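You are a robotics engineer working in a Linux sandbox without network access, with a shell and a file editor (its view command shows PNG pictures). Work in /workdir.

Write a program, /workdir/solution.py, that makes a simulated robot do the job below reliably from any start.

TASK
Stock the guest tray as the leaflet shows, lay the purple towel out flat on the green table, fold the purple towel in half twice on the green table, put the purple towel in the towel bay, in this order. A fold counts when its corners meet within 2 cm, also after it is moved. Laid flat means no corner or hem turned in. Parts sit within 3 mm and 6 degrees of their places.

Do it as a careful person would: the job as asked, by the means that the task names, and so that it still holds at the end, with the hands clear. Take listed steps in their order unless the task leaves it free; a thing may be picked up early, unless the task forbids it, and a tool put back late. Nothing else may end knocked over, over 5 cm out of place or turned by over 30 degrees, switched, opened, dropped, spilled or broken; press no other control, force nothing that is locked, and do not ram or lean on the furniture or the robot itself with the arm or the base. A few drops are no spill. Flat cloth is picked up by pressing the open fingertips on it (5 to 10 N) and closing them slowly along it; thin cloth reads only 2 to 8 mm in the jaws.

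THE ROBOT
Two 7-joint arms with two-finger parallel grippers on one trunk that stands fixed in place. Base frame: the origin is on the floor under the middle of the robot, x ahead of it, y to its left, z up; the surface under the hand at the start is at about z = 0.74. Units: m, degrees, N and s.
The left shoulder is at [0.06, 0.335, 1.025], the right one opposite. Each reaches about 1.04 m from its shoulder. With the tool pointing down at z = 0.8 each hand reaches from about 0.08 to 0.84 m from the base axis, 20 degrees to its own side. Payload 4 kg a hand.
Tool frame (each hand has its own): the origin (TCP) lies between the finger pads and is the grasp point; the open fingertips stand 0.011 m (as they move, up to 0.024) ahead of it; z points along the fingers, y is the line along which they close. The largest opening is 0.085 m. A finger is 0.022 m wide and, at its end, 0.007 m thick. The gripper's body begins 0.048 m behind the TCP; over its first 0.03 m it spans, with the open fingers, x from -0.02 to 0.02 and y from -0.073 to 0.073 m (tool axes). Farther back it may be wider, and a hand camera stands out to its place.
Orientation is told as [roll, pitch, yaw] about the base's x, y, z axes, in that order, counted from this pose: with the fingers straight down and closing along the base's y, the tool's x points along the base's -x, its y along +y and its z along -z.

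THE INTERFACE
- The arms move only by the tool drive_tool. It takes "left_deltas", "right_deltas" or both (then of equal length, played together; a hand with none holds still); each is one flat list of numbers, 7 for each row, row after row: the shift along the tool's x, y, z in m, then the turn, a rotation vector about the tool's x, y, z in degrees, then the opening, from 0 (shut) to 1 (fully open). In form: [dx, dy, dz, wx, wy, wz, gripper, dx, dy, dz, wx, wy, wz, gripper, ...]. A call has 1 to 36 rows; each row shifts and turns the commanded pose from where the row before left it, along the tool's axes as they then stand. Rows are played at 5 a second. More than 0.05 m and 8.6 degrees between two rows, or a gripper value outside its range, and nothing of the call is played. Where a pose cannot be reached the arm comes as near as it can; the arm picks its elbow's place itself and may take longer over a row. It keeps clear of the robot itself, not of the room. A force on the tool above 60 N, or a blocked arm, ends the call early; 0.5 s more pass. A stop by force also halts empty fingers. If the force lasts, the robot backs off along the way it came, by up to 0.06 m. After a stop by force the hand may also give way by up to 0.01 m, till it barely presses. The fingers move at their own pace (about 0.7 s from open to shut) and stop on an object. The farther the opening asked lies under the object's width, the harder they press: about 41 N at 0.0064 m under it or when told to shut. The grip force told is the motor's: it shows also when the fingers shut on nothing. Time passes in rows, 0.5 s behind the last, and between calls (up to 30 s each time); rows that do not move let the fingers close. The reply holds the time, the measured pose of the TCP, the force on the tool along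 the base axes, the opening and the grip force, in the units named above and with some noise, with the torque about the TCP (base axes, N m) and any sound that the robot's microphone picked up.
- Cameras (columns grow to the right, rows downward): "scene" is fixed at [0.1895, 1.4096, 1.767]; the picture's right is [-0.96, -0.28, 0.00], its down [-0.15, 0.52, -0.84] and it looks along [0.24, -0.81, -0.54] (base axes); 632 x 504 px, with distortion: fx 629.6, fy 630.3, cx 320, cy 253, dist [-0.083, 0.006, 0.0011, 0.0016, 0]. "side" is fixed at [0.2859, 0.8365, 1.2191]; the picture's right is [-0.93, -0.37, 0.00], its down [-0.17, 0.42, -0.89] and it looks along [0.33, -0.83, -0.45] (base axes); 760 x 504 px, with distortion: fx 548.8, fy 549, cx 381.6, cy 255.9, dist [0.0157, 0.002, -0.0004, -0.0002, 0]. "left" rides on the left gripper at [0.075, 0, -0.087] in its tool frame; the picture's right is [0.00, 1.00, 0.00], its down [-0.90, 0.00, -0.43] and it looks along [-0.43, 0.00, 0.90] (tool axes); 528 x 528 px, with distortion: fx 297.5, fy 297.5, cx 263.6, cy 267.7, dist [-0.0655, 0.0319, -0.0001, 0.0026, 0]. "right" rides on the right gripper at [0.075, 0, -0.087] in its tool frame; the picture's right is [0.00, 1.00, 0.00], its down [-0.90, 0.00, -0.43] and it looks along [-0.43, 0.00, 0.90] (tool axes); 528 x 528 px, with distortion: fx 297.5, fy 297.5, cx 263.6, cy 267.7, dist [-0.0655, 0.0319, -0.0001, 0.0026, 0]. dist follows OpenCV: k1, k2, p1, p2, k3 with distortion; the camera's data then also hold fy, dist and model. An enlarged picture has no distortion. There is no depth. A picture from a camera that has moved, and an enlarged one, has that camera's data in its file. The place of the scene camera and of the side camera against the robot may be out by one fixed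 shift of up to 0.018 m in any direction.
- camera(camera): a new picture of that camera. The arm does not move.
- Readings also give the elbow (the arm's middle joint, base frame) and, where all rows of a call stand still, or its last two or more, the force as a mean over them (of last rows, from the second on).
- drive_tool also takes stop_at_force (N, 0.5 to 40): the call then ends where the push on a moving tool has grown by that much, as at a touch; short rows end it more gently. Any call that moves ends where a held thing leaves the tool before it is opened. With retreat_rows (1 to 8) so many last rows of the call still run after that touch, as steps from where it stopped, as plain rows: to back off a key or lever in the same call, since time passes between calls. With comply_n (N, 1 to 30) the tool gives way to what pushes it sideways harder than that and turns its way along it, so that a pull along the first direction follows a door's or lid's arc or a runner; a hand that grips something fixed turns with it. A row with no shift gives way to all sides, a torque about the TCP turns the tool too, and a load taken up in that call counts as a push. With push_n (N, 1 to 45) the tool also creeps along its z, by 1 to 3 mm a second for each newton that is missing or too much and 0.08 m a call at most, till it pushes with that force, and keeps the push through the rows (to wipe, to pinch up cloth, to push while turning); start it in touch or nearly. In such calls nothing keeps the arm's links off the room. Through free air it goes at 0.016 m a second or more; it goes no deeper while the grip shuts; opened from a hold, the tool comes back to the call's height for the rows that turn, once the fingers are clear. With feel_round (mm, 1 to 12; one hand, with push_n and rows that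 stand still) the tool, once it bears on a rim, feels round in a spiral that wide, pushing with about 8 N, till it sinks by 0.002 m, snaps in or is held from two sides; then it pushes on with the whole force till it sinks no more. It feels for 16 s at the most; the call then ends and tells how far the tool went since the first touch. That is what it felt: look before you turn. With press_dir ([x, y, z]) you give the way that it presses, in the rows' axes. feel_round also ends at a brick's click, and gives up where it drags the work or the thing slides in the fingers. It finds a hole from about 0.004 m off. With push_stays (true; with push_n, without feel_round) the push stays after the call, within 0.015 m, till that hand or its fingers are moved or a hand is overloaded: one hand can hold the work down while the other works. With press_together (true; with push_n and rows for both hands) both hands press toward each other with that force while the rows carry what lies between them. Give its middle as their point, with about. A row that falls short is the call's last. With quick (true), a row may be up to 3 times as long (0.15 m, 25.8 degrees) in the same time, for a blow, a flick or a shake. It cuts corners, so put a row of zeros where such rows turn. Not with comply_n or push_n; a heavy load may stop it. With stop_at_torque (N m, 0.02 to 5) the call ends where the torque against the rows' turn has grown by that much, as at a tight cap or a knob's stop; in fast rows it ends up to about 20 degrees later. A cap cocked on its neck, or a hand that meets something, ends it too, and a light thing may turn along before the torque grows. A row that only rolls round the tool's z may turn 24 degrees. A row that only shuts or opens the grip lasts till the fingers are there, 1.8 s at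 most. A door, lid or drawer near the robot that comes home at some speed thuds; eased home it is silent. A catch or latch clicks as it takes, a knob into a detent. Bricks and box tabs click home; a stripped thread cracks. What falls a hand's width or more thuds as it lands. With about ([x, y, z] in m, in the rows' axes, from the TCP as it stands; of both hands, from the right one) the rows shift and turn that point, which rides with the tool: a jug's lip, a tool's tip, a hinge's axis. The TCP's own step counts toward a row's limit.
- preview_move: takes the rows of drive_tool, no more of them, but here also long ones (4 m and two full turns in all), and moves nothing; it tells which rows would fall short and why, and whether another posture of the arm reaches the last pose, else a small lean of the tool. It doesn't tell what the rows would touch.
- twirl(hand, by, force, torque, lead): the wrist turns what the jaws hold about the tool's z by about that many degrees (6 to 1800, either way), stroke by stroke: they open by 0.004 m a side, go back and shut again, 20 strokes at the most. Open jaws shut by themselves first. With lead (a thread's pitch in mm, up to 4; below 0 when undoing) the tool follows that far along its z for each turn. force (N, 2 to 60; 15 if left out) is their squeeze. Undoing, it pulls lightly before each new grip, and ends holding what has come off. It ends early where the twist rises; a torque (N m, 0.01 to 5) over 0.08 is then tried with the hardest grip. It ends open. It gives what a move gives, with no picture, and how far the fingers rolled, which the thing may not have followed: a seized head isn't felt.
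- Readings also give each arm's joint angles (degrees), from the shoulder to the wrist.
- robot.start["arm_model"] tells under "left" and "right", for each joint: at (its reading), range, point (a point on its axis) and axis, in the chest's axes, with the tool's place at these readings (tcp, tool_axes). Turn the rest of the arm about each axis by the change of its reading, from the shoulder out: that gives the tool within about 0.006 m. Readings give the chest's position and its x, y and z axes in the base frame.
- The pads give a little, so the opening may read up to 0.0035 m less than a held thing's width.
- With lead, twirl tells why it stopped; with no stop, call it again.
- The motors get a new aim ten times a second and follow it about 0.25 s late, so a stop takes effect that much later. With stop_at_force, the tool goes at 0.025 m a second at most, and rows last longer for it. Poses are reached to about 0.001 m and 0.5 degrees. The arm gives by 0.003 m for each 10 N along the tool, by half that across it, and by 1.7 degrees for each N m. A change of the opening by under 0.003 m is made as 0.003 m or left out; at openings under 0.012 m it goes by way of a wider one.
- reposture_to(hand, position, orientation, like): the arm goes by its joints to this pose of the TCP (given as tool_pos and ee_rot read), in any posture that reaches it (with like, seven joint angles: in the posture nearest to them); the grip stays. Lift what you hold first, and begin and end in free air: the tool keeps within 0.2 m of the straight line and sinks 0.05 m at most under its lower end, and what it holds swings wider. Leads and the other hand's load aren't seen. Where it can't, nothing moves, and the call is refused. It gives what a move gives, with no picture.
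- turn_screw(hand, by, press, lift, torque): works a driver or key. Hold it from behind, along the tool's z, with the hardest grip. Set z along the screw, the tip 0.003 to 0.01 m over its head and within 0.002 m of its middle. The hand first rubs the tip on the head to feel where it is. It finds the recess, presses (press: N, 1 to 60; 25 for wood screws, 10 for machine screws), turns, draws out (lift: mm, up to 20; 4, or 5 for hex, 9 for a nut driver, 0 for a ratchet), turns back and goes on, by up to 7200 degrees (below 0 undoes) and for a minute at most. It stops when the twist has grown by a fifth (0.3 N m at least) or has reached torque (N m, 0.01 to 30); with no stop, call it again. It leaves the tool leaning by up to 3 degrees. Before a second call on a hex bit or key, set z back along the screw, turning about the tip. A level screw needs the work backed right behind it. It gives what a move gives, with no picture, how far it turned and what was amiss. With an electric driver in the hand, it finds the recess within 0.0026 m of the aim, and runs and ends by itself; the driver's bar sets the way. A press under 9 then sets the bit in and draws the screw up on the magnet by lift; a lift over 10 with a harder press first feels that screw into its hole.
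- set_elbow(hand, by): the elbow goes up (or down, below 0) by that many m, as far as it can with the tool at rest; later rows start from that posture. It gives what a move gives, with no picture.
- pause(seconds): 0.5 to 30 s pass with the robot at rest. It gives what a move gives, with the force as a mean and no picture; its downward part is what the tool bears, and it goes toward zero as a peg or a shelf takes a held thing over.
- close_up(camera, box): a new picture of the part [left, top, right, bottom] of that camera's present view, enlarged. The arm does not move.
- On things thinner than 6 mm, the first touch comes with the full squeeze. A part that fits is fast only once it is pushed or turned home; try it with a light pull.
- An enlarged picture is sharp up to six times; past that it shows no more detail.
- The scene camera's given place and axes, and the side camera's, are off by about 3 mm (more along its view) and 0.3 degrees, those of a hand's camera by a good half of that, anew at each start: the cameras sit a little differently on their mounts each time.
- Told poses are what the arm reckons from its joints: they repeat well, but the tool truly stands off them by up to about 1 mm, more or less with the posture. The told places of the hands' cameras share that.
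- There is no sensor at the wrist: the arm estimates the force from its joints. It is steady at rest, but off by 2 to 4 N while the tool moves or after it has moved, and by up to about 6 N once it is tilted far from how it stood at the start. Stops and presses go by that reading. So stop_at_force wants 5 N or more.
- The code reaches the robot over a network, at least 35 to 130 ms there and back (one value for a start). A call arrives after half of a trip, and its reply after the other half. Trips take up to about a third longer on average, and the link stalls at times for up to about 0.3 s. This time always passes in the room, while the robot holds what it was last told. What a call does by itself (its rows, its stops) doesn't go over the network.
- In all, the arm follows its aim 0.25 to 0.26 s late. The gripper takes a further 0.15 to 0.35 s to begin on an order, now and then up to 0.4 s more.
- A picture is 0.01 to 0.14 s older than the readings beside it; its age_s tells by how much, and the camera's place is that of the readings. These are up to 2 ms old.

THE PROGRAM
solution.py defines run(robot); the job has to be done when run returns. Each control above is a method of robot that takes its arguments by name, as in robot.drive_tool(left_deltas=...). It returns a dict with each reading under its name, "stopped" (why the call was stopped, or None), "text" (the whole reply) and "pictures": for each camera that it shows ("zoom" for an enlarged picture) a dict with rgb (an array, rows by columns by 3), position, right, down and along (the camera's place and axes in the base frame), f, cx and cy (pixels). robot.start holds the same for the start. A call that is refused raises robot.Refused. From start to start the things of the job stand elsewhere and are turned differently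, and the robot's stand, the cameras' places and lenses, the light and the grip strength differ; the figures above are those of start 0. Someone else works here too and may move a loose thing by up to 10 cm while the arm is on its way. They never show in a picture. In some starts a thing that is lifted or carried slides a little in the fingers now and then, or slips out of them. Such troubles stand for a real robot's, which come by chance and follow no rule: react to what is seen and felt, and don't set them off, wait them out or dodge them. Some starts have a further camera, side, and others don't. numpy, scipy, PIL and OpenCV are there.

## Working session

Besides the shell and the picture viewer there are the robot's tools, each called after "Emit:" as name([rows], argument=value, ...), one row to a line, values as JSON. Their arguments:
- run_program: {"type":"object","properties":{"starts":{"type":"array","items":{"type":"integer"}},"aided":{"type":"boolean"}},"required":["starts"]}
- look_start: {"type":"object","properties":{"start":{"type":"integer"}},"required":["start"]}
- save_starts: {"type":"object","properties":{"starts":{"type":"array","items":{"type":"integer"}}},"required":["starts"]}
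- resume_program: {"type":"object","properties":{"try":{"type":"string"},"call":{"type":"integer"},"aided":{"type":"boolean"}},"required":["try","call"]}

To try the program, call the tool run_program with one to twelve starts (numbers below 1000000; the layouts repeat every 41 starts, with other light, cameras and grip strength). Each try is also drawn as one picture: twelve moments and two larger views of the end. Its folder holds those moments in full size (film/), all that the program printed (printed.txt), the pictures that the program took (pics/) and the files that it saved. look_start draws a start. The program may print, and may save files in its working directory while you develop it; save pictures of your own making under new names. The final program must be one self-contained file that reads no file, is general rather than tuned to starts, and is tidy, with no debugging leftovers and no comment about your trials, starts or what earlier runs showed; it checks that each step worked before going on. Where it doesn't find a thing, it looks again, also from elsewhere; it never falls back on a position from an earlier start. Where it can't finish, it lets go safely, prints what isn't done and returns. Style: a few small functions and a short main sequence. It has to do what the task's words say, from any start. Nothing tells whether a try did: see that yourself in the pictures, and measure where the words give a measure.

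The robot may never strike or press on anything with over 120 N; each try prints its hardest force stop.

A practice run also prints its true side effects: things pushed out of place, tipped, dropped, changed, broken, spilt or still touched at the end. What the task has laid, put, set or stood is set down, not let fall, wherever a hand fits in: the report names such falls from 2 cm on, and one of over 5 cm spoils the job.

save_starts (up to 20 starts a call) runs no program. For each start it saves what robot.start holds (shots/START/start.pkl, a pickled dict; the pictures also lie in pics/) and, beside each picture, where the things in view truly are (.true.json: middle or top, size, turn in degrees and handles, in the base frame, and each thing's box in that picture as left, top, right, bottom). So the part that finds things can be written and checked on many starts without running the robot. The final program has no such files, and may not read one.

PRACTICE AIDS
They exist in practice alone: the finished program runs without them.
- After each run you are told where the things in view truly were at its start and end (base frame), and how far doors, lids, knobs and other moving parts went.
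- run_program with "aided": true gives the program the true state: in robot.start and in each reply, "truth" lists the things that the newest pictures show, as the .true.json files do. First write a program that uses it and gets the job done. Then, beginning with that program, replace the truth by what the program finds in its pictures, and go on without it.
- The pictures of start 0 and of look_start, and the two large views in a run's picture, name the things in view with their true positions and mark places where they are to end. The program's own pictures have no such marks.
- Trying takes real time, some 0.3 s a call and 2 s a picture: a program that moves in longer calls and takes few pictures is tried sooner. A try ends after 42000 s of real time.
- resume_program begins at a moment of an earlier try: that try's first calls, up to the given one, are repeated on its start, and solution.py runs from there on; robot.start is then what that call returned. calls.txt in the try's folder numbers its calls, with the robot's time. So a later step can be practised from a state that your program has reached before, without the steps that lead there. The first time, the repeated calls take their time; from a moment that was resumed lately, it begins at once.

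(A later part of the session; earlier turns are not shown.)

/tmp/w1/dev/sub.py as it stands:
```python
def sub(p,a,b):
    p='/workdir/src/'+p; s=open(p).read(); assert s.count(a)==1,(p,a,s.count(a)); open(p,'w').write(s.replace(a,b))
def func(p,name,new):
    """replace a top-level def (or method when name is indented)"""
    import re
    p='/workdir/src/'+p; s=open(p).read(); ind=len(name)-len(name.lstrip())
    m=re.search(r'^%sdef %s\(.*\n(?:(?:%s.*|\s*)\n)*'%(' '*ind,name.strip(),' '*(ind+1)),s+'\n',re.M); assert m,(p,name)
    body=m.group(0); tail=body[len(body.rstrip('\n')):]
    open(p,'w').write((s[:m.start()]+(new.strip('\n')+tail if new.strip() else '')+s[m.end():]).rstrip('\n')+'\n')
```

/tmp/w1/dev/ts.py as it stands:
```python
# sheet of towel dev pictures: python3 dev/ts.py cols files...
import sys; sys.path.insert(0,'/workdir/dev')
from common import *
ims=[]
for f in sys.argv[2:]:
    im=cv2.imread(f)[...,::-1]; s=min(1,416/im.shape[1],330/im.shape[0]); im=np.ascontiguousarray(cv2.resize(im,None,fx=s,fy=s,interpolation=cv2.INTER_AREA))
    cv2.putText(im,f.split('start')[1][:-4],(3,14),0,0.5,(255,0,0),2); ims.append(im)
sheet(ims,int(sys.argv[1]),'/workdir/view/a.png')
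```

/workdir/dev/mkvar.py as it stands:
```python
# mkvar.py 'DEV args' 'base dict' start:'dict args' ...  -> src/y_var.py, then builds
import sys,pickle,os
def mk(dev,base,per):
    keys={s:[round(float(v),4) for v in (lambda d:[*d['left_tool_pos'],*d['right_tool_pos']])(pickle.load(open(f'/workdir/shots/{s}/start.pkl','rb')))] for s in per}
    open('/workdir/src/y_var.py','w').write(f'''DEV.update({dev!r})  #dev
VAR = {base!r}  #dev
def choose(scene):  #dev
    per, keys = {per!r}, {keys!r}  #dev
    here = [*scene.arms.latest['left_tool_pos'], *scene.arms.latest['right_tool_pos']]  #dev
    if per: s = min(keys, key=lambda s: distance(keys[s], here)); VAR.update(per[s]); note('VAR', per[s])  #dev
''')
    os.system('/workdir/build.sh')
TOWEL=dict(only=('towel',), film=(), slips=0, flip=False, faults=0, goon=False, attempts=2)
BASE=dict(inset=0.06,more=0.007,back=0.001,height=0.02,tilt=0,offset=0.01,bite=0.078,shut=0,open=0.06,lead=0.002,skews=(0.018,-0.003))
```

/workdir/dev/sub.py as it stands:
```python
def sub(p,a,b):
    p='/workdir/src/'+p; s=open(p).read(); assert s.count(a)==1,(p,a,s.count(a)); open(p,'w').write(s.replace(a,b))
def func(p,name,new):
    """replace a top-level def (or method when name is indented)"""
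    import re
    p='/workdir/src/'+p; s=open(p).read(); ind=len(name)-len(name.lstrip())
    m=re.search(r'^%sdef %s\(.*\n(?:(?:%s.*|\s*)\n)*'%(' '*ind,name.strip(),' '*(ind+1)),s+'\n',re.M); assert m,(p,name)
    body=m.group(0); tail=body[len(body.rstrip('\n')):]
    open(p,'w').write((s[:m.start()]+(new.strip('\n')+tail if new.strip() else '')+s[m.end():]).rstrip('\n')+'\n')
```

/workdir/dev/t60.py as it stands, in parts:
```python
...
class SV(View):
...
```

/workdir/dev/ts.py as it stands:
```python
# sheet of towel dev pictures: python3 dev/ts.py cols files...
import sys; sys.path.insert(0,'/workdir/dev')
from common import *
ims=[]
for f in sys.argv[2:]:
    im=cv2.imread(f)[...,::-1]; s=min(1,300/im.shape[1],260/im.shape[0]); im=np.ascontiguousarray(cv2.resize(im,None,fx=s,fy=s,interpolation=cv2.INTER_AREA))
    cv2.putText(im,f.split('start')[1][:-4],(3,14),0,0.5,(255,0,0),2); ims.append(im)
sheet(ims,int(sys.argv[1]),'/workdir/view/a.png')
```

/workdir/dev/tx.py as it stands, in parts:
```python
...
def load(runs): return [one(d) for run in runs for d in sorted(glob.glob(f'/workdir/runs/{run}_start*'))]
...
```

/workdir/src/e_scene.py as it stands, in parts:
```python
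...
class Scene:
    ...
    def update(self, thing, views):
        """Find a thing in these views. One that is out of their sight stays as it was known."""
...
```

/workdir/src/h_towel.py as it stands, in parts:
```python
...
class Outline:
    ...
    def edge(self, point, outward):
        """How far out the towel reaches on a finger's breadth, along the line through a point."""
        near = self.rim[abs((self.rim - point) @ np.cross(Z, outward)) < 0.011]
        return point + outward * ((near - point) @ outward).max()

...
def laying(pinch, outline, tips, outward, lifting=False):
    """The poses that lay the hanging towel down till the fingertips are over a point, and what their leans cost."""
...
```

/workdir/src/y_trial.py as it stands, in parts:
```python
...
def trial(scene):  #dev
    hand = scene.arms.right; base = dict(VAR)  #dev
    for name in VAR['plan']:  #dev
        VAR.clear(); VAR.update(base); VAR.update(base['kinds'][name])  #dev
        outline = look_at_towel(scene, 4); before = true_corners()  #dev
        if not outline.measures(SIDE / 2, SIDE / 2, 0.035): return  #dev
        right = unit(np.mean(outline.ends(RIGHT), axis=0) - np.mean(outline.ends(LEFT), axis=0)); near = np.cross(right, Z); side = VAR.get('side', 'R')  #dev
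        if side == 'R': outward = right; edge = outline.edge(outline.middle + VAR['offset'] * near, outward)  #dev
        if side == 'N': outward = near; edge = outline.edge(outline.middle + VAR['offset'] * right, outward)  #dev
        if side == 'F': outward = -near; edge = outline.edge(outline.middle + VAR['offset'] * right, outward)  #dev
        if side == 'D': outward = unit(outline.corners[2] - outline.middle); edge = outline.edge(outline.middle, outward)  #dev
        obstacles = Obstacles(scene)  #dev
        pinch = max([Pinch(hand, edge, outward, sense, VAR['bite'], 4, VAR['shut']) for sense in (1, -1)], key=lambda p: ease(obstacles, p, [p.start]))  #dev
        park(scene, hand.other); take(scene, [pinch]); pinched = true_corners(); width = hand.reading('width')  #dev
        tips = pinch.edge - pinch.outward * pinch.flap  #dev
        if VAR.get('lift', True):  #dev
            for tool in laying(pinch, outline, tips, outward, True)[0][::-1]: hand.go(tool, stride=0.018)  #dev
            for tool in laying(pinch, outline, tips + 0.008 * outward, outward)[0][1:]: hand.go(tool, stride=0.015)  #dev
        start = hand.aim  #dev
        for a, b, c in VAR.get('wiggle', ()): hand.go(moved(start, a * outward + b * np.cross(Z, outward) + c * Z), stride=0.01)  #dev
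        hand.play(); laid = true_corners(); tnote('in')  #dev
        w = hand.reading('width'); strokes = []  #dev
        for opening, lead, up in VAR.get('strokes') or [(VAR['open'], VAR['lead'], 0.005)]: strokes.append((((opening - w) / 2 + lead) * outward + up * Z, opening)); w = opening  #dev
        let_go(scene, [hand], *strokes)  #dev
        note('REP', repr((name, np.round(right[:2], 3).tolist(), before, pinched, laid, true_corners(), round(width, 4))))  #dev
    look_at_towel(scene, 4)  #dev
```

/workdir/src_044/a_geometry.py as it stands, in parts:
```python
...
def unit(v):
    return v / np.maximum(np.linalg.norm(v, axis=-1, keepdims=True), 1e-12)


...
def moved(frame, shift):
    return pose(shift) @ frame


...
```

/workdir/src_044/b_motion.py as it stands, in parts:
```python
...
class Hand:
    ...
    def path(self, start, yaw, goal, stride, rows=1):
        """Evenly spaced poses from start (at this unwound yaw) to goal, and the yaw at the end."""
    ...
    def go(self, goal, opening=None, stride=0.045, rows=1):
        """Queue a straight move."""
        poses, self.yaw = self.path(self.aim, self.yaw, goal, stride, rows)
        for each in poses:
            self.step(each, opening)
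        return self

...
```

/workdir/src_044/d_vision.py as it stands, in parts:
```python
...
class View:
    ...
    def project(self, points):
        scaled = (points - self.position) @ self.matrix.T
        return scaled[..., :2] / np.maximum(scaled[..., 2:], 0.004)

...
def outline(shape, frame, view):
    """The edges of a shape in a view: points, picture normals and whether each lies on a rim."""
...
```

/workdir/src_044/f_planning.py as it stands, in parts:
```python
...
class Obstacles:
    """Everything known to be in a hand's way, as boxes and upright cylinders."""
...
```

View /workdir/view/a.png

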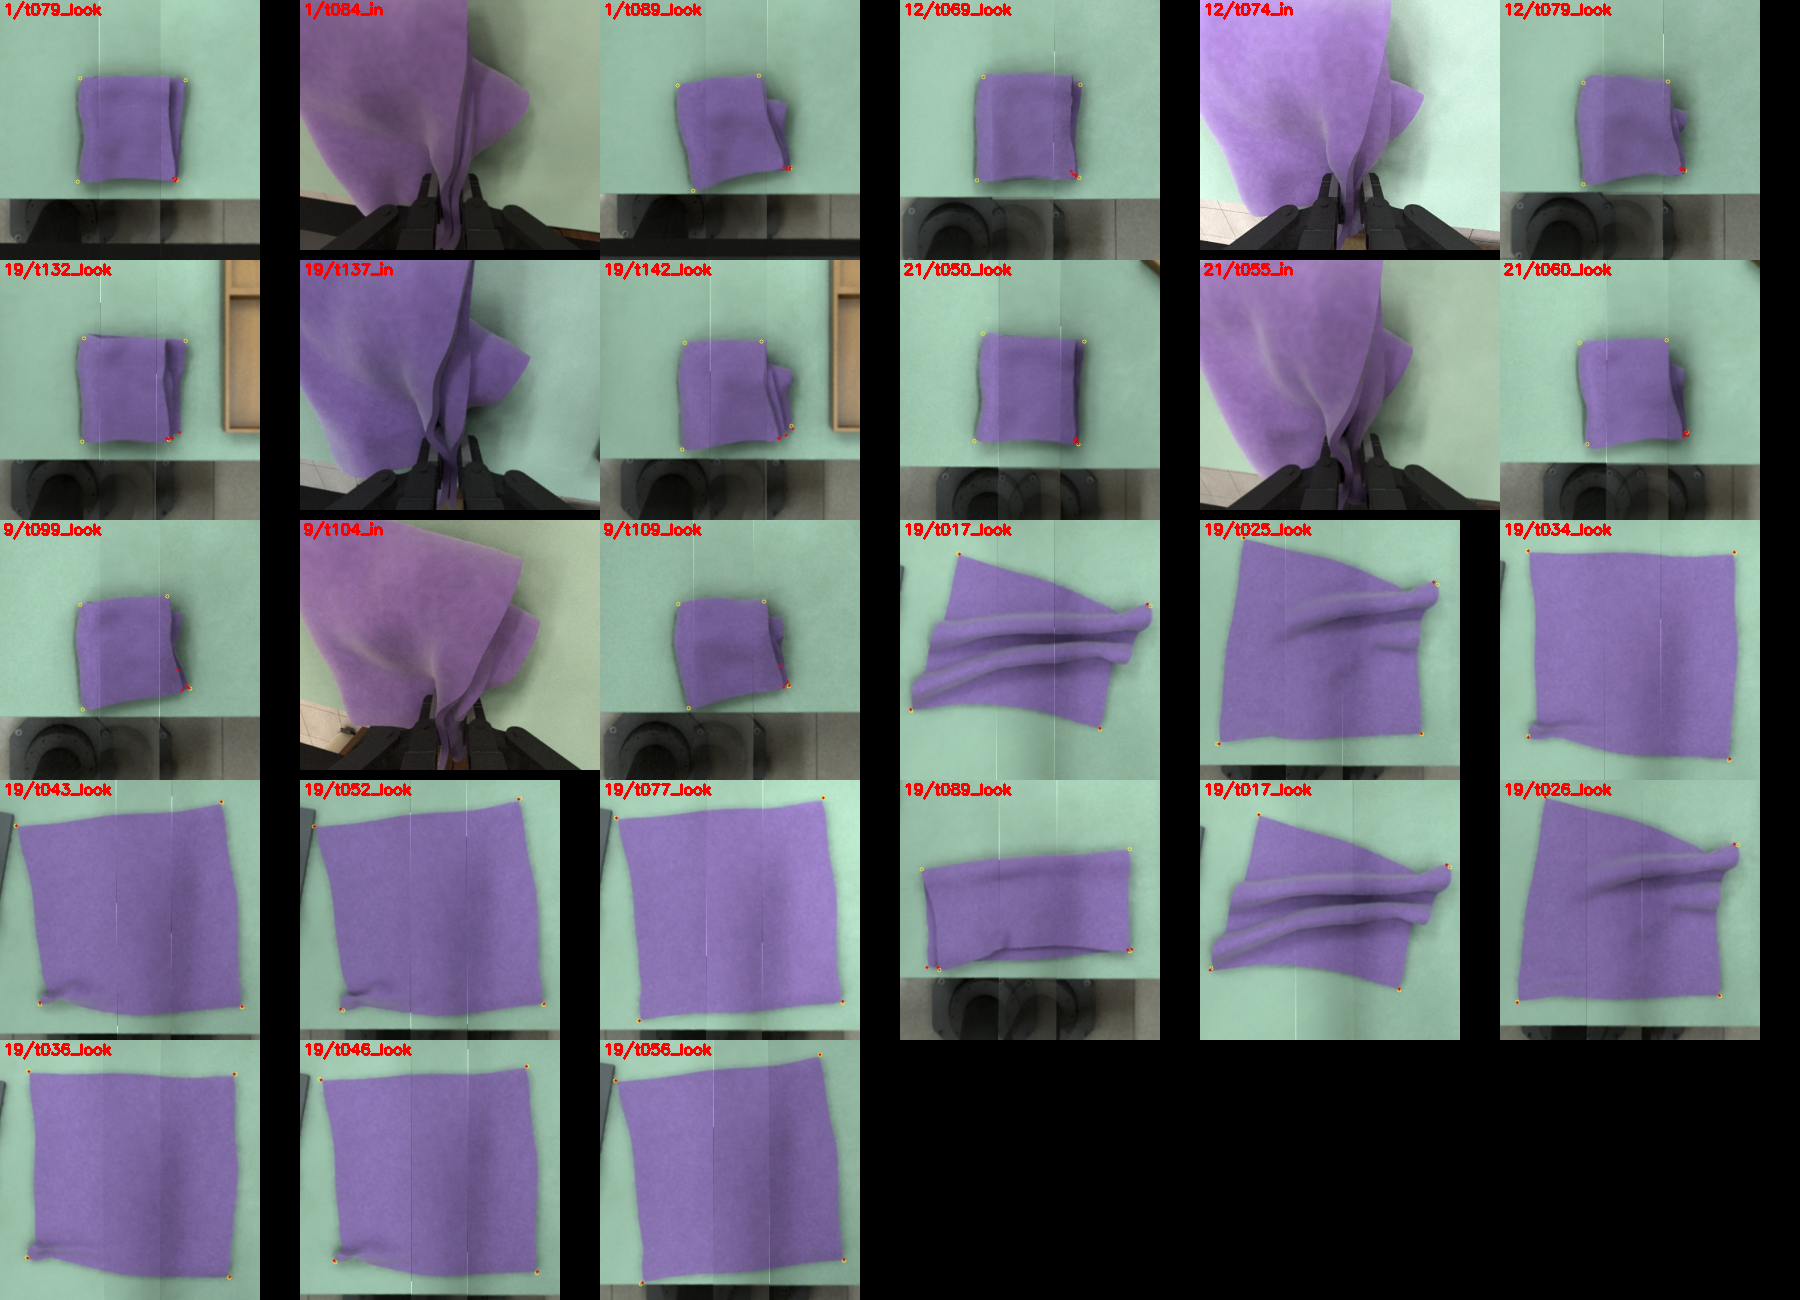

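```bash
cd /workdir && ls runs/048_start19/pics | head -40 | tr '\n' ' '; python3 dev/ts.py 4 runs/048_start19/t0{19,27,36,45,54}*pinched.jpg runs/047_start19/t0{20,29,39,49}_pinched.jpg 2>/dev/null; grep -E "TOWEL pinched" runs/04[5-8]_start*/log.txt | grep "left.*right" | sed -E "s/runs\/([0-9]+)_start([0-9]+).*\('left', ([0-9.]+), '(G[0-9.]+)'.*\('right', ([0-9.]+), '(G[0-9.]+)'.*/\1_\2 \3 \4 \5 \6/" | awk '{a[$1]=a[$1]" | "$2" "$3" "$4" "$5} END{for(k in a) print k,a[k]}' | sort | cut -c1-200
```

```text
000_left.json 000_left.png 000_right.json 000_right.png 000_scene.json 000_scene.png 000_side.json 000_side.png 006_left.json 006_left.png 007_right.json 007_right.png 011_left.json 011_left.png 012_right.json 012_right.png 015_left.json 015_left.png 016_right.json 016_right.png 019_left.json 019_left.png 020_right.json 020_right.png 029_left.json 029_left.png 030_right.json 030_right.png 042_left.json 042_left.png 043_right.json 043_right.png 055_left.json 055_left.png 056_right.json 056_right.png 067_left.json 067_left.png 068_right.json 068_right.png 046_1  | 0.0043 G40.0 0.0043 G39.7 | 0.0043 G40.3 0.0043 G40.1 | 0.0043 G39.6 0.0049 G40.0
046_12  | 0.0052 G34.1 0.0044 G41.9 | 0.0073 G17.1 0.0039 G42.0 | 0.0044 G42.1 0.0068 G16.7
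046_14  | 0.0076 G25.5 0.0043 G35.5 | 0.0043 G35.6 0.0063 G15.4
046_19  | 0.0059 G14.7 0.0045 G42.9 | 0.0067 G14.1 0.0067 G9.9 | 0.0056 G8.0 0.0053 G8.3
046_21  | 0.0043 G26.1 0.0043 G43.0 | 0.0047 G42.4 0.0039 G43.0 | 0.0047 G43.0 0.0074 G6.9
046_6  | 0.0065 G19.4 0.0042 G49.0 | 0.0072 G15.5 0.0068 G13.4 | 0.0053 G9.0 0.0072 G17.6
046_9  | 0.0044 G25.9 0.0044 G38.7 | 0.0044 G38.8 0.0039 G38.8 | 0.0068 G19.4 0.0044 G38.6
047_1  | 0.0043 G39.7 0.0043 G39.9 | 0.0065 G21.4 0.004 G40.2 | 0.0043 G39.6 0.0049 G40.0
047_12  | 0.0047 G12.6 0.0044 G41.3 | 0.0065 G20.3 0.0039 G42.6 | 0.0044 G41.7 0.0065 G16.3
047_14  | 0.0059 G22.5 0.0043 G35.4 | 0.0069 G13.7 0.005 G36.2
047_19  | 0.0067 G16.6 0.0045 G42.7 | 0.0067 G15.1 0.0067 G7.4 | 0.0064 G12.7 0.0039 G43.1 | 0.0045 G42.8 0.0073 G9.9 | 0.0073 G9.6 0.0056 G6.2
047_21  | 0.0043 G27.6 0.0043 G42.8 | 0.0055 G25.6 0.0039 G42.8
047_6  | 0.0072 G28.1 0.0042 G49.2 | 0.0057 G36.7 0.0049 G11.2 | 0.0053 G11.2 0.0042 G48.6
047_9  | 0.0075 G14.4 0.0044 G38.6 | 0.0044 G38.7 0.0039 G38.4 | 0.0068 G18.2 0.0039 G38.7
048_1  | 0.004 G40.0 0.0043 G39.7 | 0.0043 G39.8 0.0043 G39.7 | 0.0059 G8.4 0.0043 G40.1
048_12  | 0.0073 G4.5 0.0044 G41.4 | 0.0039 G42.2 0.0039 G42.0 | 0.0044 G41.1 0.0044 G41.7
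048_14  | 0.004 G36.0 0.0059 G14.9 | 0.0043 G35.9 0.0059 G15.7
048_19  | 0.0087 G23.7 0.0045 G42.9 | 0.0067 G13.0 0.0053 G9.3 | 0.0064 G17.8 0.0064 G11.8 | 0.0045 G42.8 0.0059 G9.6 | 0.0067 G8.1 0.0073 G10.3 | 0.0059 G18.6 0.0064 G8.2
048_21  | 0.0039 G42.5 0.0043 G42.9 | 0.0047 G43.2 0.0051 G28.6
048_6  | 0.008 G28.9 0.0042 G49.2 | 0.0068 G18.0 0.0068 G14.2 | 0.0046 G48.8 0.0046 G48.9
048_9  | 0.0052 G26.1 0.0044 G38.7 | 0.0065 G16.1 0.0068 G14.8 | 0.0044 G39.1 0.0044 G38.4
runs/045_start0/log.txt:[21  | 39 182] TOWEL pinched
runs/045_start0/log.txt:[34  | 59 316] TOWEL pinched
runs/045_start2/log.txt:[21  | 49 202] TOWEL pinched
runs/045_start2/log.txt:[33  | 70 372] TOWEL pinched
runs/045_start2/log.txt:[44  | 95 564] TOWEL pinched
runs/045_start32/log.txt:[21  | 46 213] TOWEL pinched
runs/045_start32/log.txt:[30  | 64 335] TOWEL pinched
runs/045_start32/log.txt:[41  | 89 541] TOWEL pinched
runs/045_start38/log.txt:[21  | 35 176] TOWEL pinched
runs/045_start38/log.txt:[30  | 51 301] TOWEL pinched
runs/045_start38/log.txt:[41  | 75 502] TOWEL pinched
runs/045_start4/log.txt:[21  | 38 189] TOWEL pinched
runs/045_start4/log.txt:[34  | 59 341] TOWEL pinched
runs/045_start5/log.txt:[21  | 36 171] TOWEL pinched
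runs/045_start5/log.txt:[31  | 54 297] TOWEL pinched
runs/045_start8/log.txt:[21  | 42 193] TOWEL pinched
runs/045_start8/log.txt:[34  | 61 338] TOWEL pinched
```

View /workdir/view/a.png

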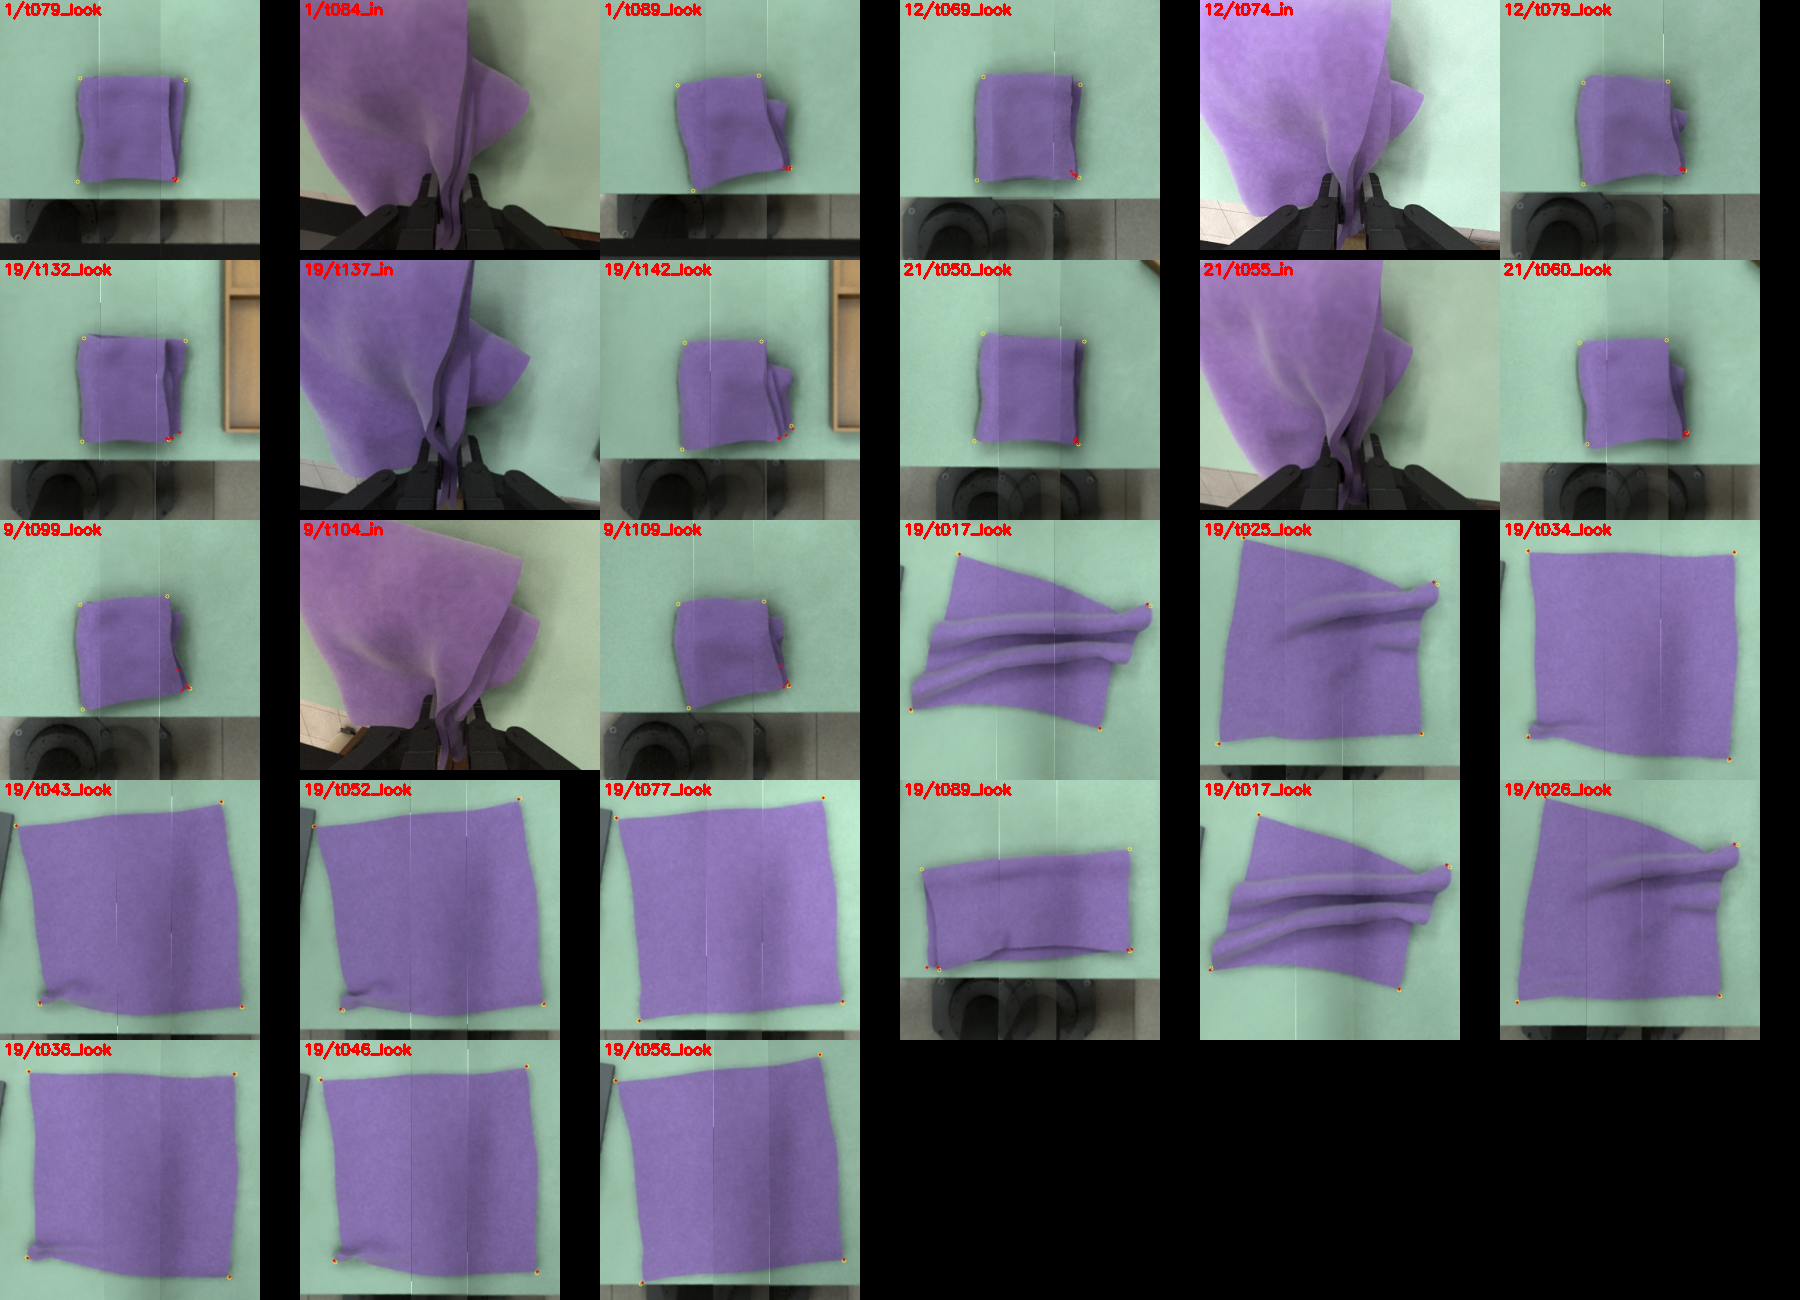

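```bash
cd /workdir/dev && cat > t63.py <<'E'
from t60 import *
T=[]
for f in ['048_start19/w034','048_start19/w043','048_start19/w052','047_start19/w036','047_start19/w046']:
    d=pickle.load(open(f'/workdir/runs/{f}.pkl','rb')); v=SV(*d['views'][0]); u,w=v.project(np.array(d['true'][1])+(0.02,-0.025,0)).astype(int)
    im=np.uint8(np.clip(v.rgb,0,1)**0.8*255); im=cv2.copyMakeBorder(im,60,60,60,60,0)[w+10:w+110,u+10:u+110]
    T.append(cv2.resize(im,None,fx=3,fy=3,interpolation=cv2.INTER_CUBIC))
cv2.imwrite('/workdir/view/b.png',np.hstack(T)[...,::-1])
E
python3 t63.py; ls ../runs/047_start19/*pinched*; python3 - <<'E'
import cv2,numpy as np
a=cv2.imread('/workdir/view/b.png'); b=np.hstack([cv2.resize(cv2.imread(f'/workdir/runs/047_start19/t0{n}_pinched.jpg')[200:440,144:384],(300,300)) for n in (20,29,39,49,60)]); cv2.imwrite('/workdir/view/b.png',np.vstack([a,b]))
E
```

```text
../runs/047_start19/t020_pinched.jpg
../runs/047_start19/t029_pinched.jpg
../runs/047_start19/t039_pinched.jpg
../runs/047_start19/t049_pinched.jpg
../runs/047_start19/t060_pinched.jpg
../runs/047_start19/t075_pinched.jpg
../runs/047_start19/t092_pinched.jpg
```

View /workdir/view/b.png

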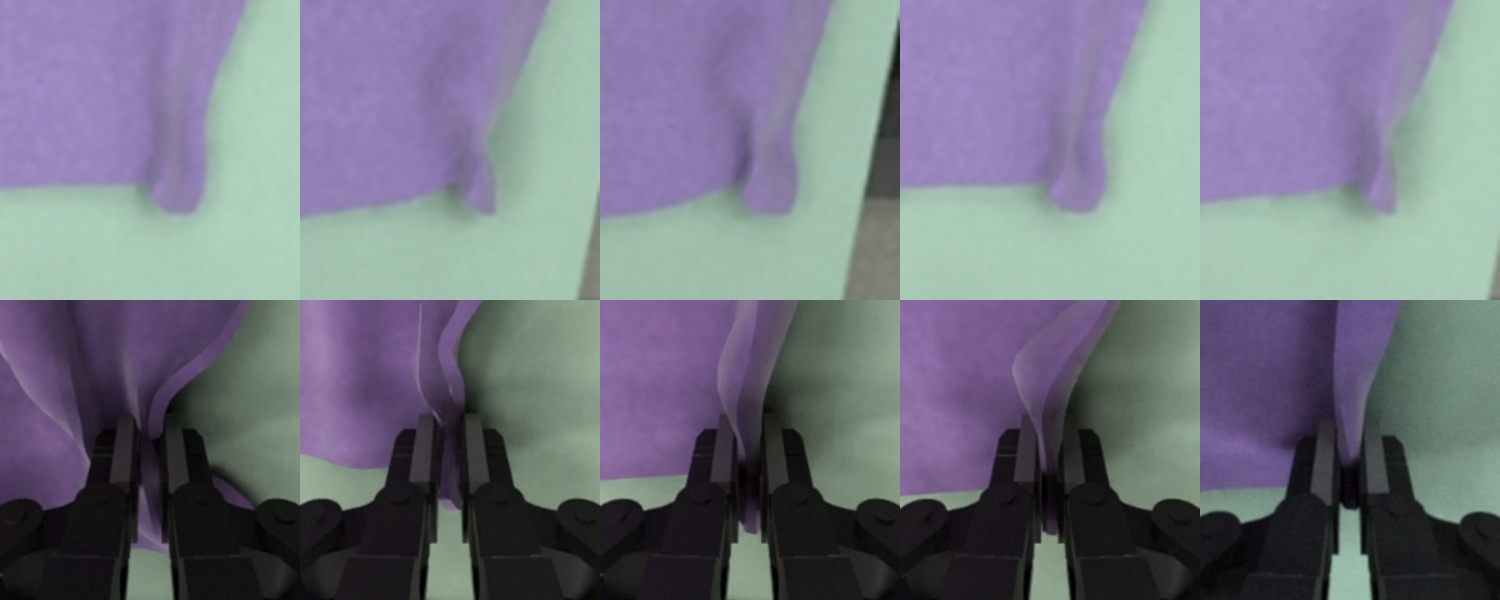

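```bash
cd /workdir/dev && cat mkexp.py; python3 - <<'E'
import sys; sys.path.insert(0,'/workdir/dev')
from sub import *
sub('y_trial.py','''            for tool in laying(pinch, outline, tips + 0.008 * outward, outward)[0][1:]: hand.go(tool, stride=0.015)  #dev
''','''            aside = unit(edge - outline.middle - outward * ((edge - outline.middle) @ outward))  #dev
            for i, tool in enumerate(laying(pinch, outline, tips + 0.008 * outward, outward)[0][1:]):  #dev
                hand.go(moved(tool, -aside * VAR.get('sweep', (0, 0, 0))[i] + outward * VAR.get('over', (0, 0, 0))[i] + Z * VAR.get('up', (0, 0, 0))[i]), stride=0.015)  #dev
''')
sub('y_trial.py','''        obstacles = Obstacles(scene)  #dev
''','''        if VAR.get('turn'): outward = unit(outward + np.tan(np.radians(VAR['turn'])) * (near if side == 'R' else right)); edge = outline.edge(edge, outward)  #dev
        obstacles = Obstacles(scene)  #dev
''')
from mkvar import *
BASE.update(inset=0.06,more=0.005,back=0.002,skews=(0.016,-0.001),bite=0.06)
BASE['kinds']=dict(N42=dict(side='N',offset=0.042),N30=dict(side='N',offset=0.03),R28=dict(offset=0.028),R42s=dict(offset=0.042,sweep=(0.03,0.03,0),over=(0,0.03,0),up=(0,0.015,0)),R50t=dict(offset=0.055,turn=25),N50t=dict(side='N',offset=0.055,turn=25))
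plans=[['N42','N30','R28','R42s'],['N30','N42','R42s','R28'],['R28','N42','N50t','R50t'],['N42','R50t','N30','R28'],['N50t','R42s','N42','N30'],['R50t','N30','N42','R42s'],['N42','R28','N50t','N30']]
mk(dict(TOWEL, own=('in',),trial=True), BASE, {s:dict(plan=plans[i]) for i,s in enumerate([0,4,5,8,32,38,2])})
E
```

```text
# build solution.py = src + restored scene + experiment body:  python3 dev/mkexp.py scene.pkl kept.pkl exp.py
import sys,pickle,base64,glob,zlib
s=pickle.load(open(sys.argv[1],'rb')); s.pop('all'); s.pop('latest')
k=pickle.load(open(sys.argv[2],'rb')); k={a:k[a] for a in('held','items','widths')}
blob=base64.b64encode(zlib.compress(pickle.dumps((s,k)))).decode()
src=''.join(open(f).read() for f in sorted(glob.glob('/workdir/src/*.py')))
src+='''
import base64,zlib
def restore(robot):
    d,k=pickle.loads(zlib.decompress(base64.b64decode(%r)))
    arms=Arms.__new__(Arms); arms.robot=robot; arms.latest=robot.start if 'left_tool_pos' in robot.start else robot.pause(seconds=0.5)
    arms.left,arms.right=arms.hands=Hand(arms,'left',1),Hand(arms,'right',-1)
    sc=Scene(arms); watch(sc)
    for t,(n,F,lost,seated) in zip([sc.tray,sc.board,sc.leaflet,*sc.parts],d['things']):
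        t.frame,t.lost=F,lost
        if seated is not None: t.seated=seated
    sc.holders=[Thing('holder',HOLDER,F) for F in d['holders']]
    N=GRID.shape[0]*GRID.shape[1]; sc.table,sc.bare,sc.towel=[np.unpackbits(m)[:N].reshape(GRID.shape[:2])>0 for m in d['maps']]
    sc.mounts={h:d['mounts'][h.name] for h in sc.arms.hands}; sc.balances={h:d['balances'][h.name] for h in sc.arms.hands}
    return sc,k
''' % blob
open('/workdir/solution.py','w').write(src+open(sys.argv[3]).read())
2080 solution.py
```

Emit:
run_program(starts=[0,4,5,8,32,38,2], aided=true)

```text
start 0: the program ran to its end; ended at 175 s after 85 calls; force stops 0; side effects: none; picture: runs/049_start0/film.png
truly, at the start (base frame, m): guest tray middle [0.596, -0.404, 0.753], turned 20.0 degrees; green rinsing cup middle [0.565, 0.404, 0.784], turned -92.0 degrees; green cup lid middle [0.408, 0.394, 0.761], turned 3.0 degrees; shampoo bottle middle [0.641, 0.286, 0.79], turned -92.0 degrees; body wash bottle middle [0.571, 0.289, 0.79], turned -92.0 degrees; white soap dish middle [0.366, 0.254, 0.755], turned 50.0 degrees; yellow soap bar middle [0.492, 0.306, 0.759], turned -92.0 degrees; toothbrush box middle [0.651, 0.421, 0.827], turned -92.0 degrees; toothbrush box middle [0.649, 0.361, 0.827], turned -92.0 degrees; purple towel middle [0.604, 0.005, 0.754], its own corners [[0.731, 0.129, 0.743], [0.484, 0.175, 0.744], [0.489, -0.117, 0.743], [0.687, -0.168, 0.758]], 62% lying open; green table top [0.72, 0.0, 0.74], turned -90.0 degrees; towel bay top [0.619, -0.47, 0.745], turned 20.0 degrees; grey parts board middle [0.529, 0.35, 0.753], turned -92.0 degrees; leaflet middle [0.874, 0.087, 0.873], turned -105.0 degrees
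truly, at the end (base frame, m): guest tray middle [0.596, -0.404, 0.753], turned 20.0 degrees; green rinsing cup middle [0.565, 0.404, 0.784], turned -92.0 degrees; green cup lid middle [0.408, 0.394, 0.761], turned 3.0 degrees; shampoo bottle middle [0.641, 0.286, 0.79], turned -92.0 degrees; body wash bottle middle [0.571, 0.289, 0.79], turned -92.0 degrees; white soap dish middle [0.366, 0.254, 0.755], turned 50.0 degrees; yellow soap bar middle [0.492, 0.306, 0.759], turned -92.0 degrees; toothbrush box middle [0.651, 0.421, 0.827], turned -92.0 degrees; toothbrush box middle [0.649, 0.361, 0.827], turned -92.0 degrees; purple towel middle [0.438, -0.049, 0.758], its own corners [[0.353, -0.114, 0.762], [0.358, -0.107, 0.775], [0.364, -0.116, 0.743], [0.355, -0.108, 0.754]], 23% lying open; green table top [0.72, 0.0, 0.74], turned -90.0 degrees; towel bay top [0.619, -0.47, 0.745], turned 20.0 degrees; grey parts board middle [0.529, 0.35, 0.753], turned -92.0 degrees

start 4: the program ran to its end; ended at 118 s after 65 calls; force stops 0; side effects: none; picture: runs/049_start4/film.png
truly, at the start (base frame, m): guest tray middle [0.621, -0.445, 0.753], turned -69.0 degrees; green rinsing cup middle [0.562, 0.339, 0.784], turned -90.0 degrees; green cup lid middle [0.472, 0.338, 0.761], turned -90.0 degrees; shampoo bottle middle [0.642, 0.224, 0.79], turned -90.0 degrees; body wash bottle middle [0.572, 0.224, 0.79], turned -90.0 degrees; white soap dish middle [0.364, 0.195, 0.754], turned -160.0 degrees; yellow soap bar middle [0.492, 0.238, 0.759], turned -90.0 degrees; toothbrush box middle [0.647, 0.359, 0.827], turned -90.0 degrees; toothbrush box middle [0.647, 0.299, 0.827], turned -90.0 degrees; purple towel middle [0.604, -0.063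, 0.754], its own corners [[0.746, 0.042, 0.743], [0.507, 0.121, 0.744], [0.474, -0.17, 0.743], [0.664, -0.246, 0.758]], 63% lying open; green table top [0.72, -0.05, 0.74], turned -90.0 degrees; towel bay top [0.556, -0.47, 0.745], turned -69.0 degrees; grey parts board middle [0.527, 0.283, 0.753], turned -90.0 degrees
truly, at the end (base frame, m): guest tray middle [0.621, -0.445, 0.753], turned -69.0 degrees; green rinsing cup middle [0.562, 0.339, 0.784], turned -90.0 degrees; green cup lid middle [0.472, 0.338, 0.761], turned -90.0 degrees; shampoo bottle middle [0.642, 0.224, 0.79], turned -90.0 degrees; body wash bottle middle [0.572, 0.224, 0.79], turned -90.0 degrees; white soap dish middle [0.364, 0.195, 0.754], turned -160.0 degrees; yellow soap bar middle [0.492, 0.238, 0.759], turned -90.0 degrees; toothbrush box middle [0.647, 0.359, 0.827], turned -90.0 degrees; toothbrush box middle [0.647, 0.299, 0.827], turned -90.0 degrees; purple towel middle [0.434, -0.139, 0.757], its own corners [[0.359, -0.204, 0.751], [0.359, -0.207, 0.764], [0.352, -0.196, 0.743], [0.356, -0.197, 0.749]], 23% lying open; green table top [0.72, -0.05, 0.74], turned -90.0 degrees; towel bay top [0.556, -0.47, 0.745], turned -69.0 degrees; grey parts board middle [0.527, 0.283, 0.753], turned -90.0 degrees

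start 5: the program ran to its end; ended at 122 s after 65 calls; force stops 0; side effects: none; picture: runs/049_start5/film.png
truly, at the start (base frame, m): guest tray middle [0.642, -0.515, 0.753], turned 14.0 degrees; green rinsing cup middle [0.568, 0.348, 0.784], turned -94.0 degrees; green cup lid middle [0.478, 0.355, 0.761], turned -94.0 degrees; shampoo bottle middle [0.639, 0.227, 0.79], turned -94.0 degrees; body wash bottle middle [0.569, 0.233, 0.79], turned -94.0 degrees; white soap dish middle [0.376, 0.197, 0.755], turned 112.0 degrees; yellow soap bar middle [0.491, 0.253, 0.759], turned -94.0 degrees; toothbrush box middle [0.654, 0.362, 0.827], turned -94.0 degrees; toothbrush box middle [0.65, 0.302, 0.827], turned -94.0 degrees; purple towel middle [0.581, -0.08, 0.754], its own corners [[0.712, 0.039, 0.743], [0.466, 0.093, 0.744], [0.463, -0.199, 0.743], [0.659, -0.255, 0.758]], 63% lying open; green table top [0.72, -0.05, 0.74], turned -90.0 degrees; towel bay top [0.659, -0.583, 0.745], turned 14.0 degrees; grey parts board middle [0.529, 0.296, 0.753], turned -94.0 degrees
truly, at the end (base frame, m): guest tray middle [0.642, -0.515, 0.753], turned 14.0 degrees; green rinsing cup middle [0.568, 0.348, 0.784], turned -94.0 degrees; green cup lid middle [0.478, 0.355, 0.761], turned -94.0 degrees; shampoo bottle middle [0.639, 0.227, 0.79], turned -94.0 degrees; body wash bottle middle [0.569, 0.233, 0.79], turned -94.0 degrees; white soap dish middle [0.376, 0.197, 0.755], turned 112.0 degrees; yellow soap bar middle [0.491, 0.253, 0.759], turned -94.0 degrees; toothbrush box middle [0.654, 0.362, 0.827], turned -94.0 degrees; toothbrush box middle [0.65, 0.302, 0.827], turned -94.0 degrees; purple towel middle [0.431, -0.152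, 0.755], its own corners [[0.356, -0.229, 0.754], [0.363, -0.227, 0.763], [0.362, -0.228, 0.743], [0.357, -0.236, 0.748]], 26% lying open; green table top [0.72, -0.05, 0.74], turned -90.0 degrees; towel bay top [0.659, -0.583, 0.745], turned 14.0 degrees; grey parts board middle [0.529, 0.296, 0.753], turned -94.0 degrees
truly, parts that move: brown carton front bottom flap turns from 90 (shut) to 0 (open) degrees: 0 at the start, 0 to 0 on the way, 0 at the end

start 8: the program ran to its end; ended at 171 s after 84 calls; force stops 0; side effects: none; picture: runs/049_start8/film.png
truly, at the start (base frame, m): guest tray middle [0.616, -0.453, 0.753], turned -64.0 degrees; green rinsing cup middle [0.541, 0.354, 0.784], turned -84.0 degrees; green cup lid middle [0.364, 0.344, 0.761], turned -94.0 degrees; shampoo bottle middle [0.634, 0.249, 0.79], turned -84.0 degrees; body wash bottle middle [0.564, 0.241, 0.79], turned -84.0 degrees; white soap dish middle [0.398, 0.264, 0.756], turned -7.0 degrees; yellow soap bar middle [0.483, 0.247, 0.759], turned -84.0 degrees; toothbrush box middle [0.624, 0.384, 0.827], turned -84.0 degrees; toothbrush box middle [0.63, 0.324, 0.827], turned -84.0 degrees; purple towel middle [0.608, -0.024, 0.754], its own corners [[0.738, 0.095, 0.743], [0.493, 0.149, 0.744], [0.49, -0.143, 0.743], [0.687, -0.199, 0.758]], 63% lying open; green table top [0.72, -0.05, 0.74], turned -90.0 degrees; towel bay top [0.553, -0.484, 0.745], turned -64.0 degrees; grey parts board middle [0.513, 0.296, 0.753], turned -84.0 degrees; leaflet middle [0.855, 0.059, 0.873], turned -105.0 degrees
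truly, at the end (base frame, m): guest tray middle [0.616, -0.453, 0.753], turned -64.0 degrees; green rinsing cup middle [0.541, 0.354, 0.784], turned -84.0 degrees; green cup lid middle [0.364, 0.344, 0.761], turned -94.0 degrees; shampoo bottle middle [0.634, 0.249, 0.79], turned -84.0 degrees; body wash bottle middle [0.564, 0.241, 0.79], turned -84.0 degrees; white soap dish middle [0.398, 0.264, 0.756], turned -7.0 degrees; yellow soap bar middle [0.483, 0.247, 0.759], turned -84.0 degrees; toothbrush box middle [0.624, 0.384, 0.827], turned -84.0 degrees; toothbrush box middle [0.63, 0.324, 0.827], turned -84.0 degrees; purple towel middle [0.43, -0.117, 0.757], its own corners [[0.361, -0.196, 0.75], [0.364, -0.192, 0.764], [0.37, -0.19, 0.743], [0.36, -0.187, 0.745]], 24% lying open; green table top [0.72, -0.05, 0.74], turned -90.0 degrees; towel bay top [0.553, -0.484, 0.745], turned -64.0 degrees; grey parts board middle [0.513, 0.296, 0.753], turned -84.0 degrees

start 32: the program ran to its end; ended at 223 s after 101 calls; force stops 0; side effects: none; picture: runs/049_start32/film.png
truly, at the start (base frame, m): guest tray middle [0.493, -0.419, 0.753], turned 20.0 degrees; green rinsing cup middle [0.503, 0.411, 0.784], turned -99.0 degrees; green cup lid middle [0.337, 0.44, 0.761], turned 85.0 degrees; shampoo bottle middle [0.565, 0.286, 0.79], turned -99.0 degrees; body wash bottle middle [0.495, 0.296, 0.79], turned -99.0 degrees; white soap dish middle [0.306, 0.298, 0.756], turned -124.0 degrees; yellow soap bar middle [0.418, 0.323, 0.759], turned -99.0 degrees; toothbrush box middle [0.59, 0.419, 0.827], turned -99.0 degrees; toothbrush box middle [0.581, 0.359, 0.827], turned -99.0 degrees; purple towel middle [0.488, -0.018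, 0.754], its own corners [[0.629, 0.089, 0.743], [0.389, 0.165, 0.744], [0.359, -0.125, 0.743], [0.55, -0.199, 0.758]], 62% lying open; green table top [0.67, 0.0, 0.74], turned -90.0 degrees; towel bay top [0.516, -0.485, 0.745], turned 20.0 degrees; grey parts board middle [0.46, 0.362, 0.753], turned -99.0 degrees; leaflet middle [0.825, -0.069, 0.873], turned -84.0 degrees
truly, at the end (base frame, m): guest tray middle [0.493, -0.419, 0.753], turned 20.0 degrees; green rinsing cup middle [0.503, 0.411, 0.784], turned -99.0 degrees; green cup lid middle [0.337, 0.44, 0.761], turned 85.0 degrees; shampoo bottle middle [0.565, 0.286, 0.79], turned -99.0 degrees; body wash bottle middle [0.495, 0.296, 0.79], turned -99.0 degrees; white soap dish middle [0.306, 0.298, 0.756], turned -124.0 degrees; yellow soap bar middle [0.418, 0.323, 0.759], turned -99.0 degrees; toothbrush box middle [0.59, 0.419, 0.827], turned -99.0 degrees; toothbrush box middle [0.581, 0.359, 0.827], turned -99.0 degrees; purple towel middle [0.366, -0.05, 0.758], its own corners [[0.304, -0.134, 0.761], [0.31, -0.128, 0.78], [0.304, -0.126, 0.743], [0.302, -0.122, 0.76]], 24% lying open; green table top [0.67, 0.0, 0.74], turned -90.0 degrees; towel bay top [0.516, -0.485, 0.745], turned 20.0 degrees; grey parts board middle [0.46, 0.362, 0.753], turned -99.0 degrees

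start 38: the program ran to its end; ended at 144 s after 71 calls; force stops 0; side effects: none; picture: runs/049_start38/film.png
truly, at the start (base frame, m): guest tray middle [0.478, -0.4, 0.753], turned -85.0 degrees; green rinsing cup middle [0.506, 0.326, 0.784], turned -90.0 degrees; green cup lid middle [0.416, 0.326, 0.761], turned -90.0 degrees; shampoo bottle middle [0.586, 0.211, 0.79], turned -90.0 degrees; body wash bottle middle [0.322, 0.388, 0.783], turned 103.0 degrees; white soap dish middle [0.327, 0.226, 0.756], turned 54.0 degrees; yellow soap bar middle [0.436, 0.226, 0.759], turned -90.0 degrees; toothbrush box middle [0.591, 0.346, 0.827], turned -90.0 degrees; toothbrush box middle [0.591, 0.286, 0.827], turned -90.0 degrees; purple towel middle [0.471, -0.061, 0.754], its own corners [[0.574, 0.082, 0.743], [0.323, 0.085, 0.744], [0.379, -0.202, 0.743], [0.583, -0.217, 0.758]], 62% lying open; green table top [0.67, -0.05, 0.74], turned -90.0 degrees; towel bay top [0.408, -0.406, 0.745], turned -85.0 degrees; grey parts board middle [0.471, 0.271, 0.753], turned -90.0 degrees; leaflet middle [0.808, -0.073, 0.873], turned -97.0 degrees
truly, at the end (base frame, m): guest tray middle [0.478, -0.4, 0.753], turned -85.0 degrees; green rinsing cup middle [0.506, 0.326, 0.784], turned -90.0 degrees; green cup lid middle [0.416, 0.326, 0.761], turned -90.0 degrees; shampoo bottle middle [0.586, 0.211, 0.79], turned -90.0 degrees; body wash bottle middle [0.322, 0.388, 0.783], turned 103.0 degrees; white soap dish middle [0.327, 0.226, 0.756], turned 54.0 degrees; yellow soap bar middle [0.436, 0.226, 0.759], turned -90.0 degrees; toothbrush box middle [0.591, 0.346, 0.827], turned -90.0 degrees; toothbrush box middle [0.591, 0.286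, 0.827], turned -90.0 degrees; purple towel middle [0.377, -0.115, 0.754], its own corners [[0.302, -0.183, 0.753], [0.305, -0.181, 0.767], [0.301, -0.186, 0.743], [0.296, -0.18, 0.747]], 26% lying open; green table top [0.67, -0.05, 0.74], turned -90.0 degrees; towel bay top [0.408, -0.406, 0.745], turned -85.0 degrees; grey parts board middle [0.471, 0.271, 0.753], turned -90.0 degrees

start 2: the program ran to its end; ended at 146 s after 67 calls; force stops 0; side effects: none; picture: runs/049_start2/film.png
truly, at the start (base frame, m): guest tray middle [0.523, -0.495, 0.753], turned -97.0 degrees; green rinsing cup middle [0.317, 0.295, 0.784], turned -155.0 degrees; green cup lid middle [0.405, 0.251, 0.761], turned -93.0 degrees; shampoo bottle middle [0.569, 0.128, 0.79], turned -93.0 degrees; body wash bottle middle [0.499, 0.132, 0.79], turned -93.0 degrees; white soap dish middle [0.34, 0.154, 0.756], turned -93.0 degrees; yellow soap bar middle [0.42, 0.15, 0.759], turned -93.0 degrees; toothbrush box middle [0.58, 0.263, 0.827], turned -93.0 degrees; toothbrush box middle [0.578, 0.203, 0.827], turned -93.0 degrees; purple towel middle [0.531, -0.154, 0.754], its own corners [[0.681, -0.061, 0.743], [0.449, 0.036, 0.744], [0.393, -0.25, 0.743], [0.577, -0.341, 0.758]], 63% lying open; green table top [0.67, -0.15, 0.74], turned -90.0 degrees; towel bay top [0.453, -0.487, 0.745], turned -97.0 degrees; grey parts board middle [0.457, 0.194, 0.753], turned -93.0 degrees
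truly, at the end (base frame, m): guest tray middle [0.523, -0.495, 0.753], turned -97.0 degrees; green rinsing cup middle [0.317, 0.295, 0.784], turned -155.0 degrees; green cup lid middle [0.405, 0.251, 0.761], turned -93.0 degrees; shampoo bottle middle [0.569, 0.128, 0.79], turned -93.0 degrees; body wash bottle middle [0.499, 0.132, 0.79], turned -93.0 degrees; white soap dish middle [0.34, 0.154, 0.756], turned -93.0 degrees; yellow soap bar middle [0.42, 0.15, 0.759], turned -93.0 degrees; toothbrush box middle [0.58, 0.263, 0.827], turned -93.0 degrees; toothbrush box middle [0.578, 0.203, 0.827], turned -93.0 degrees; purple towel middle [0.398, -0.22, 0.757], its own corners [[0.305, -0.254, 0.749], [0.306, -0.255, 0.766], [0.295, -0.257, 0.743], [0.326, -0.262, 0.752]], 25% lying open; green table top [0.67, -0.15, 0.74], turned -90.0 degrees; towel bay top [0.453, -0.487, 0.745], turned -97.0 degrees; grey parts board middle [0.457, 0.194, 0.753], turned -93.0 degrees
```

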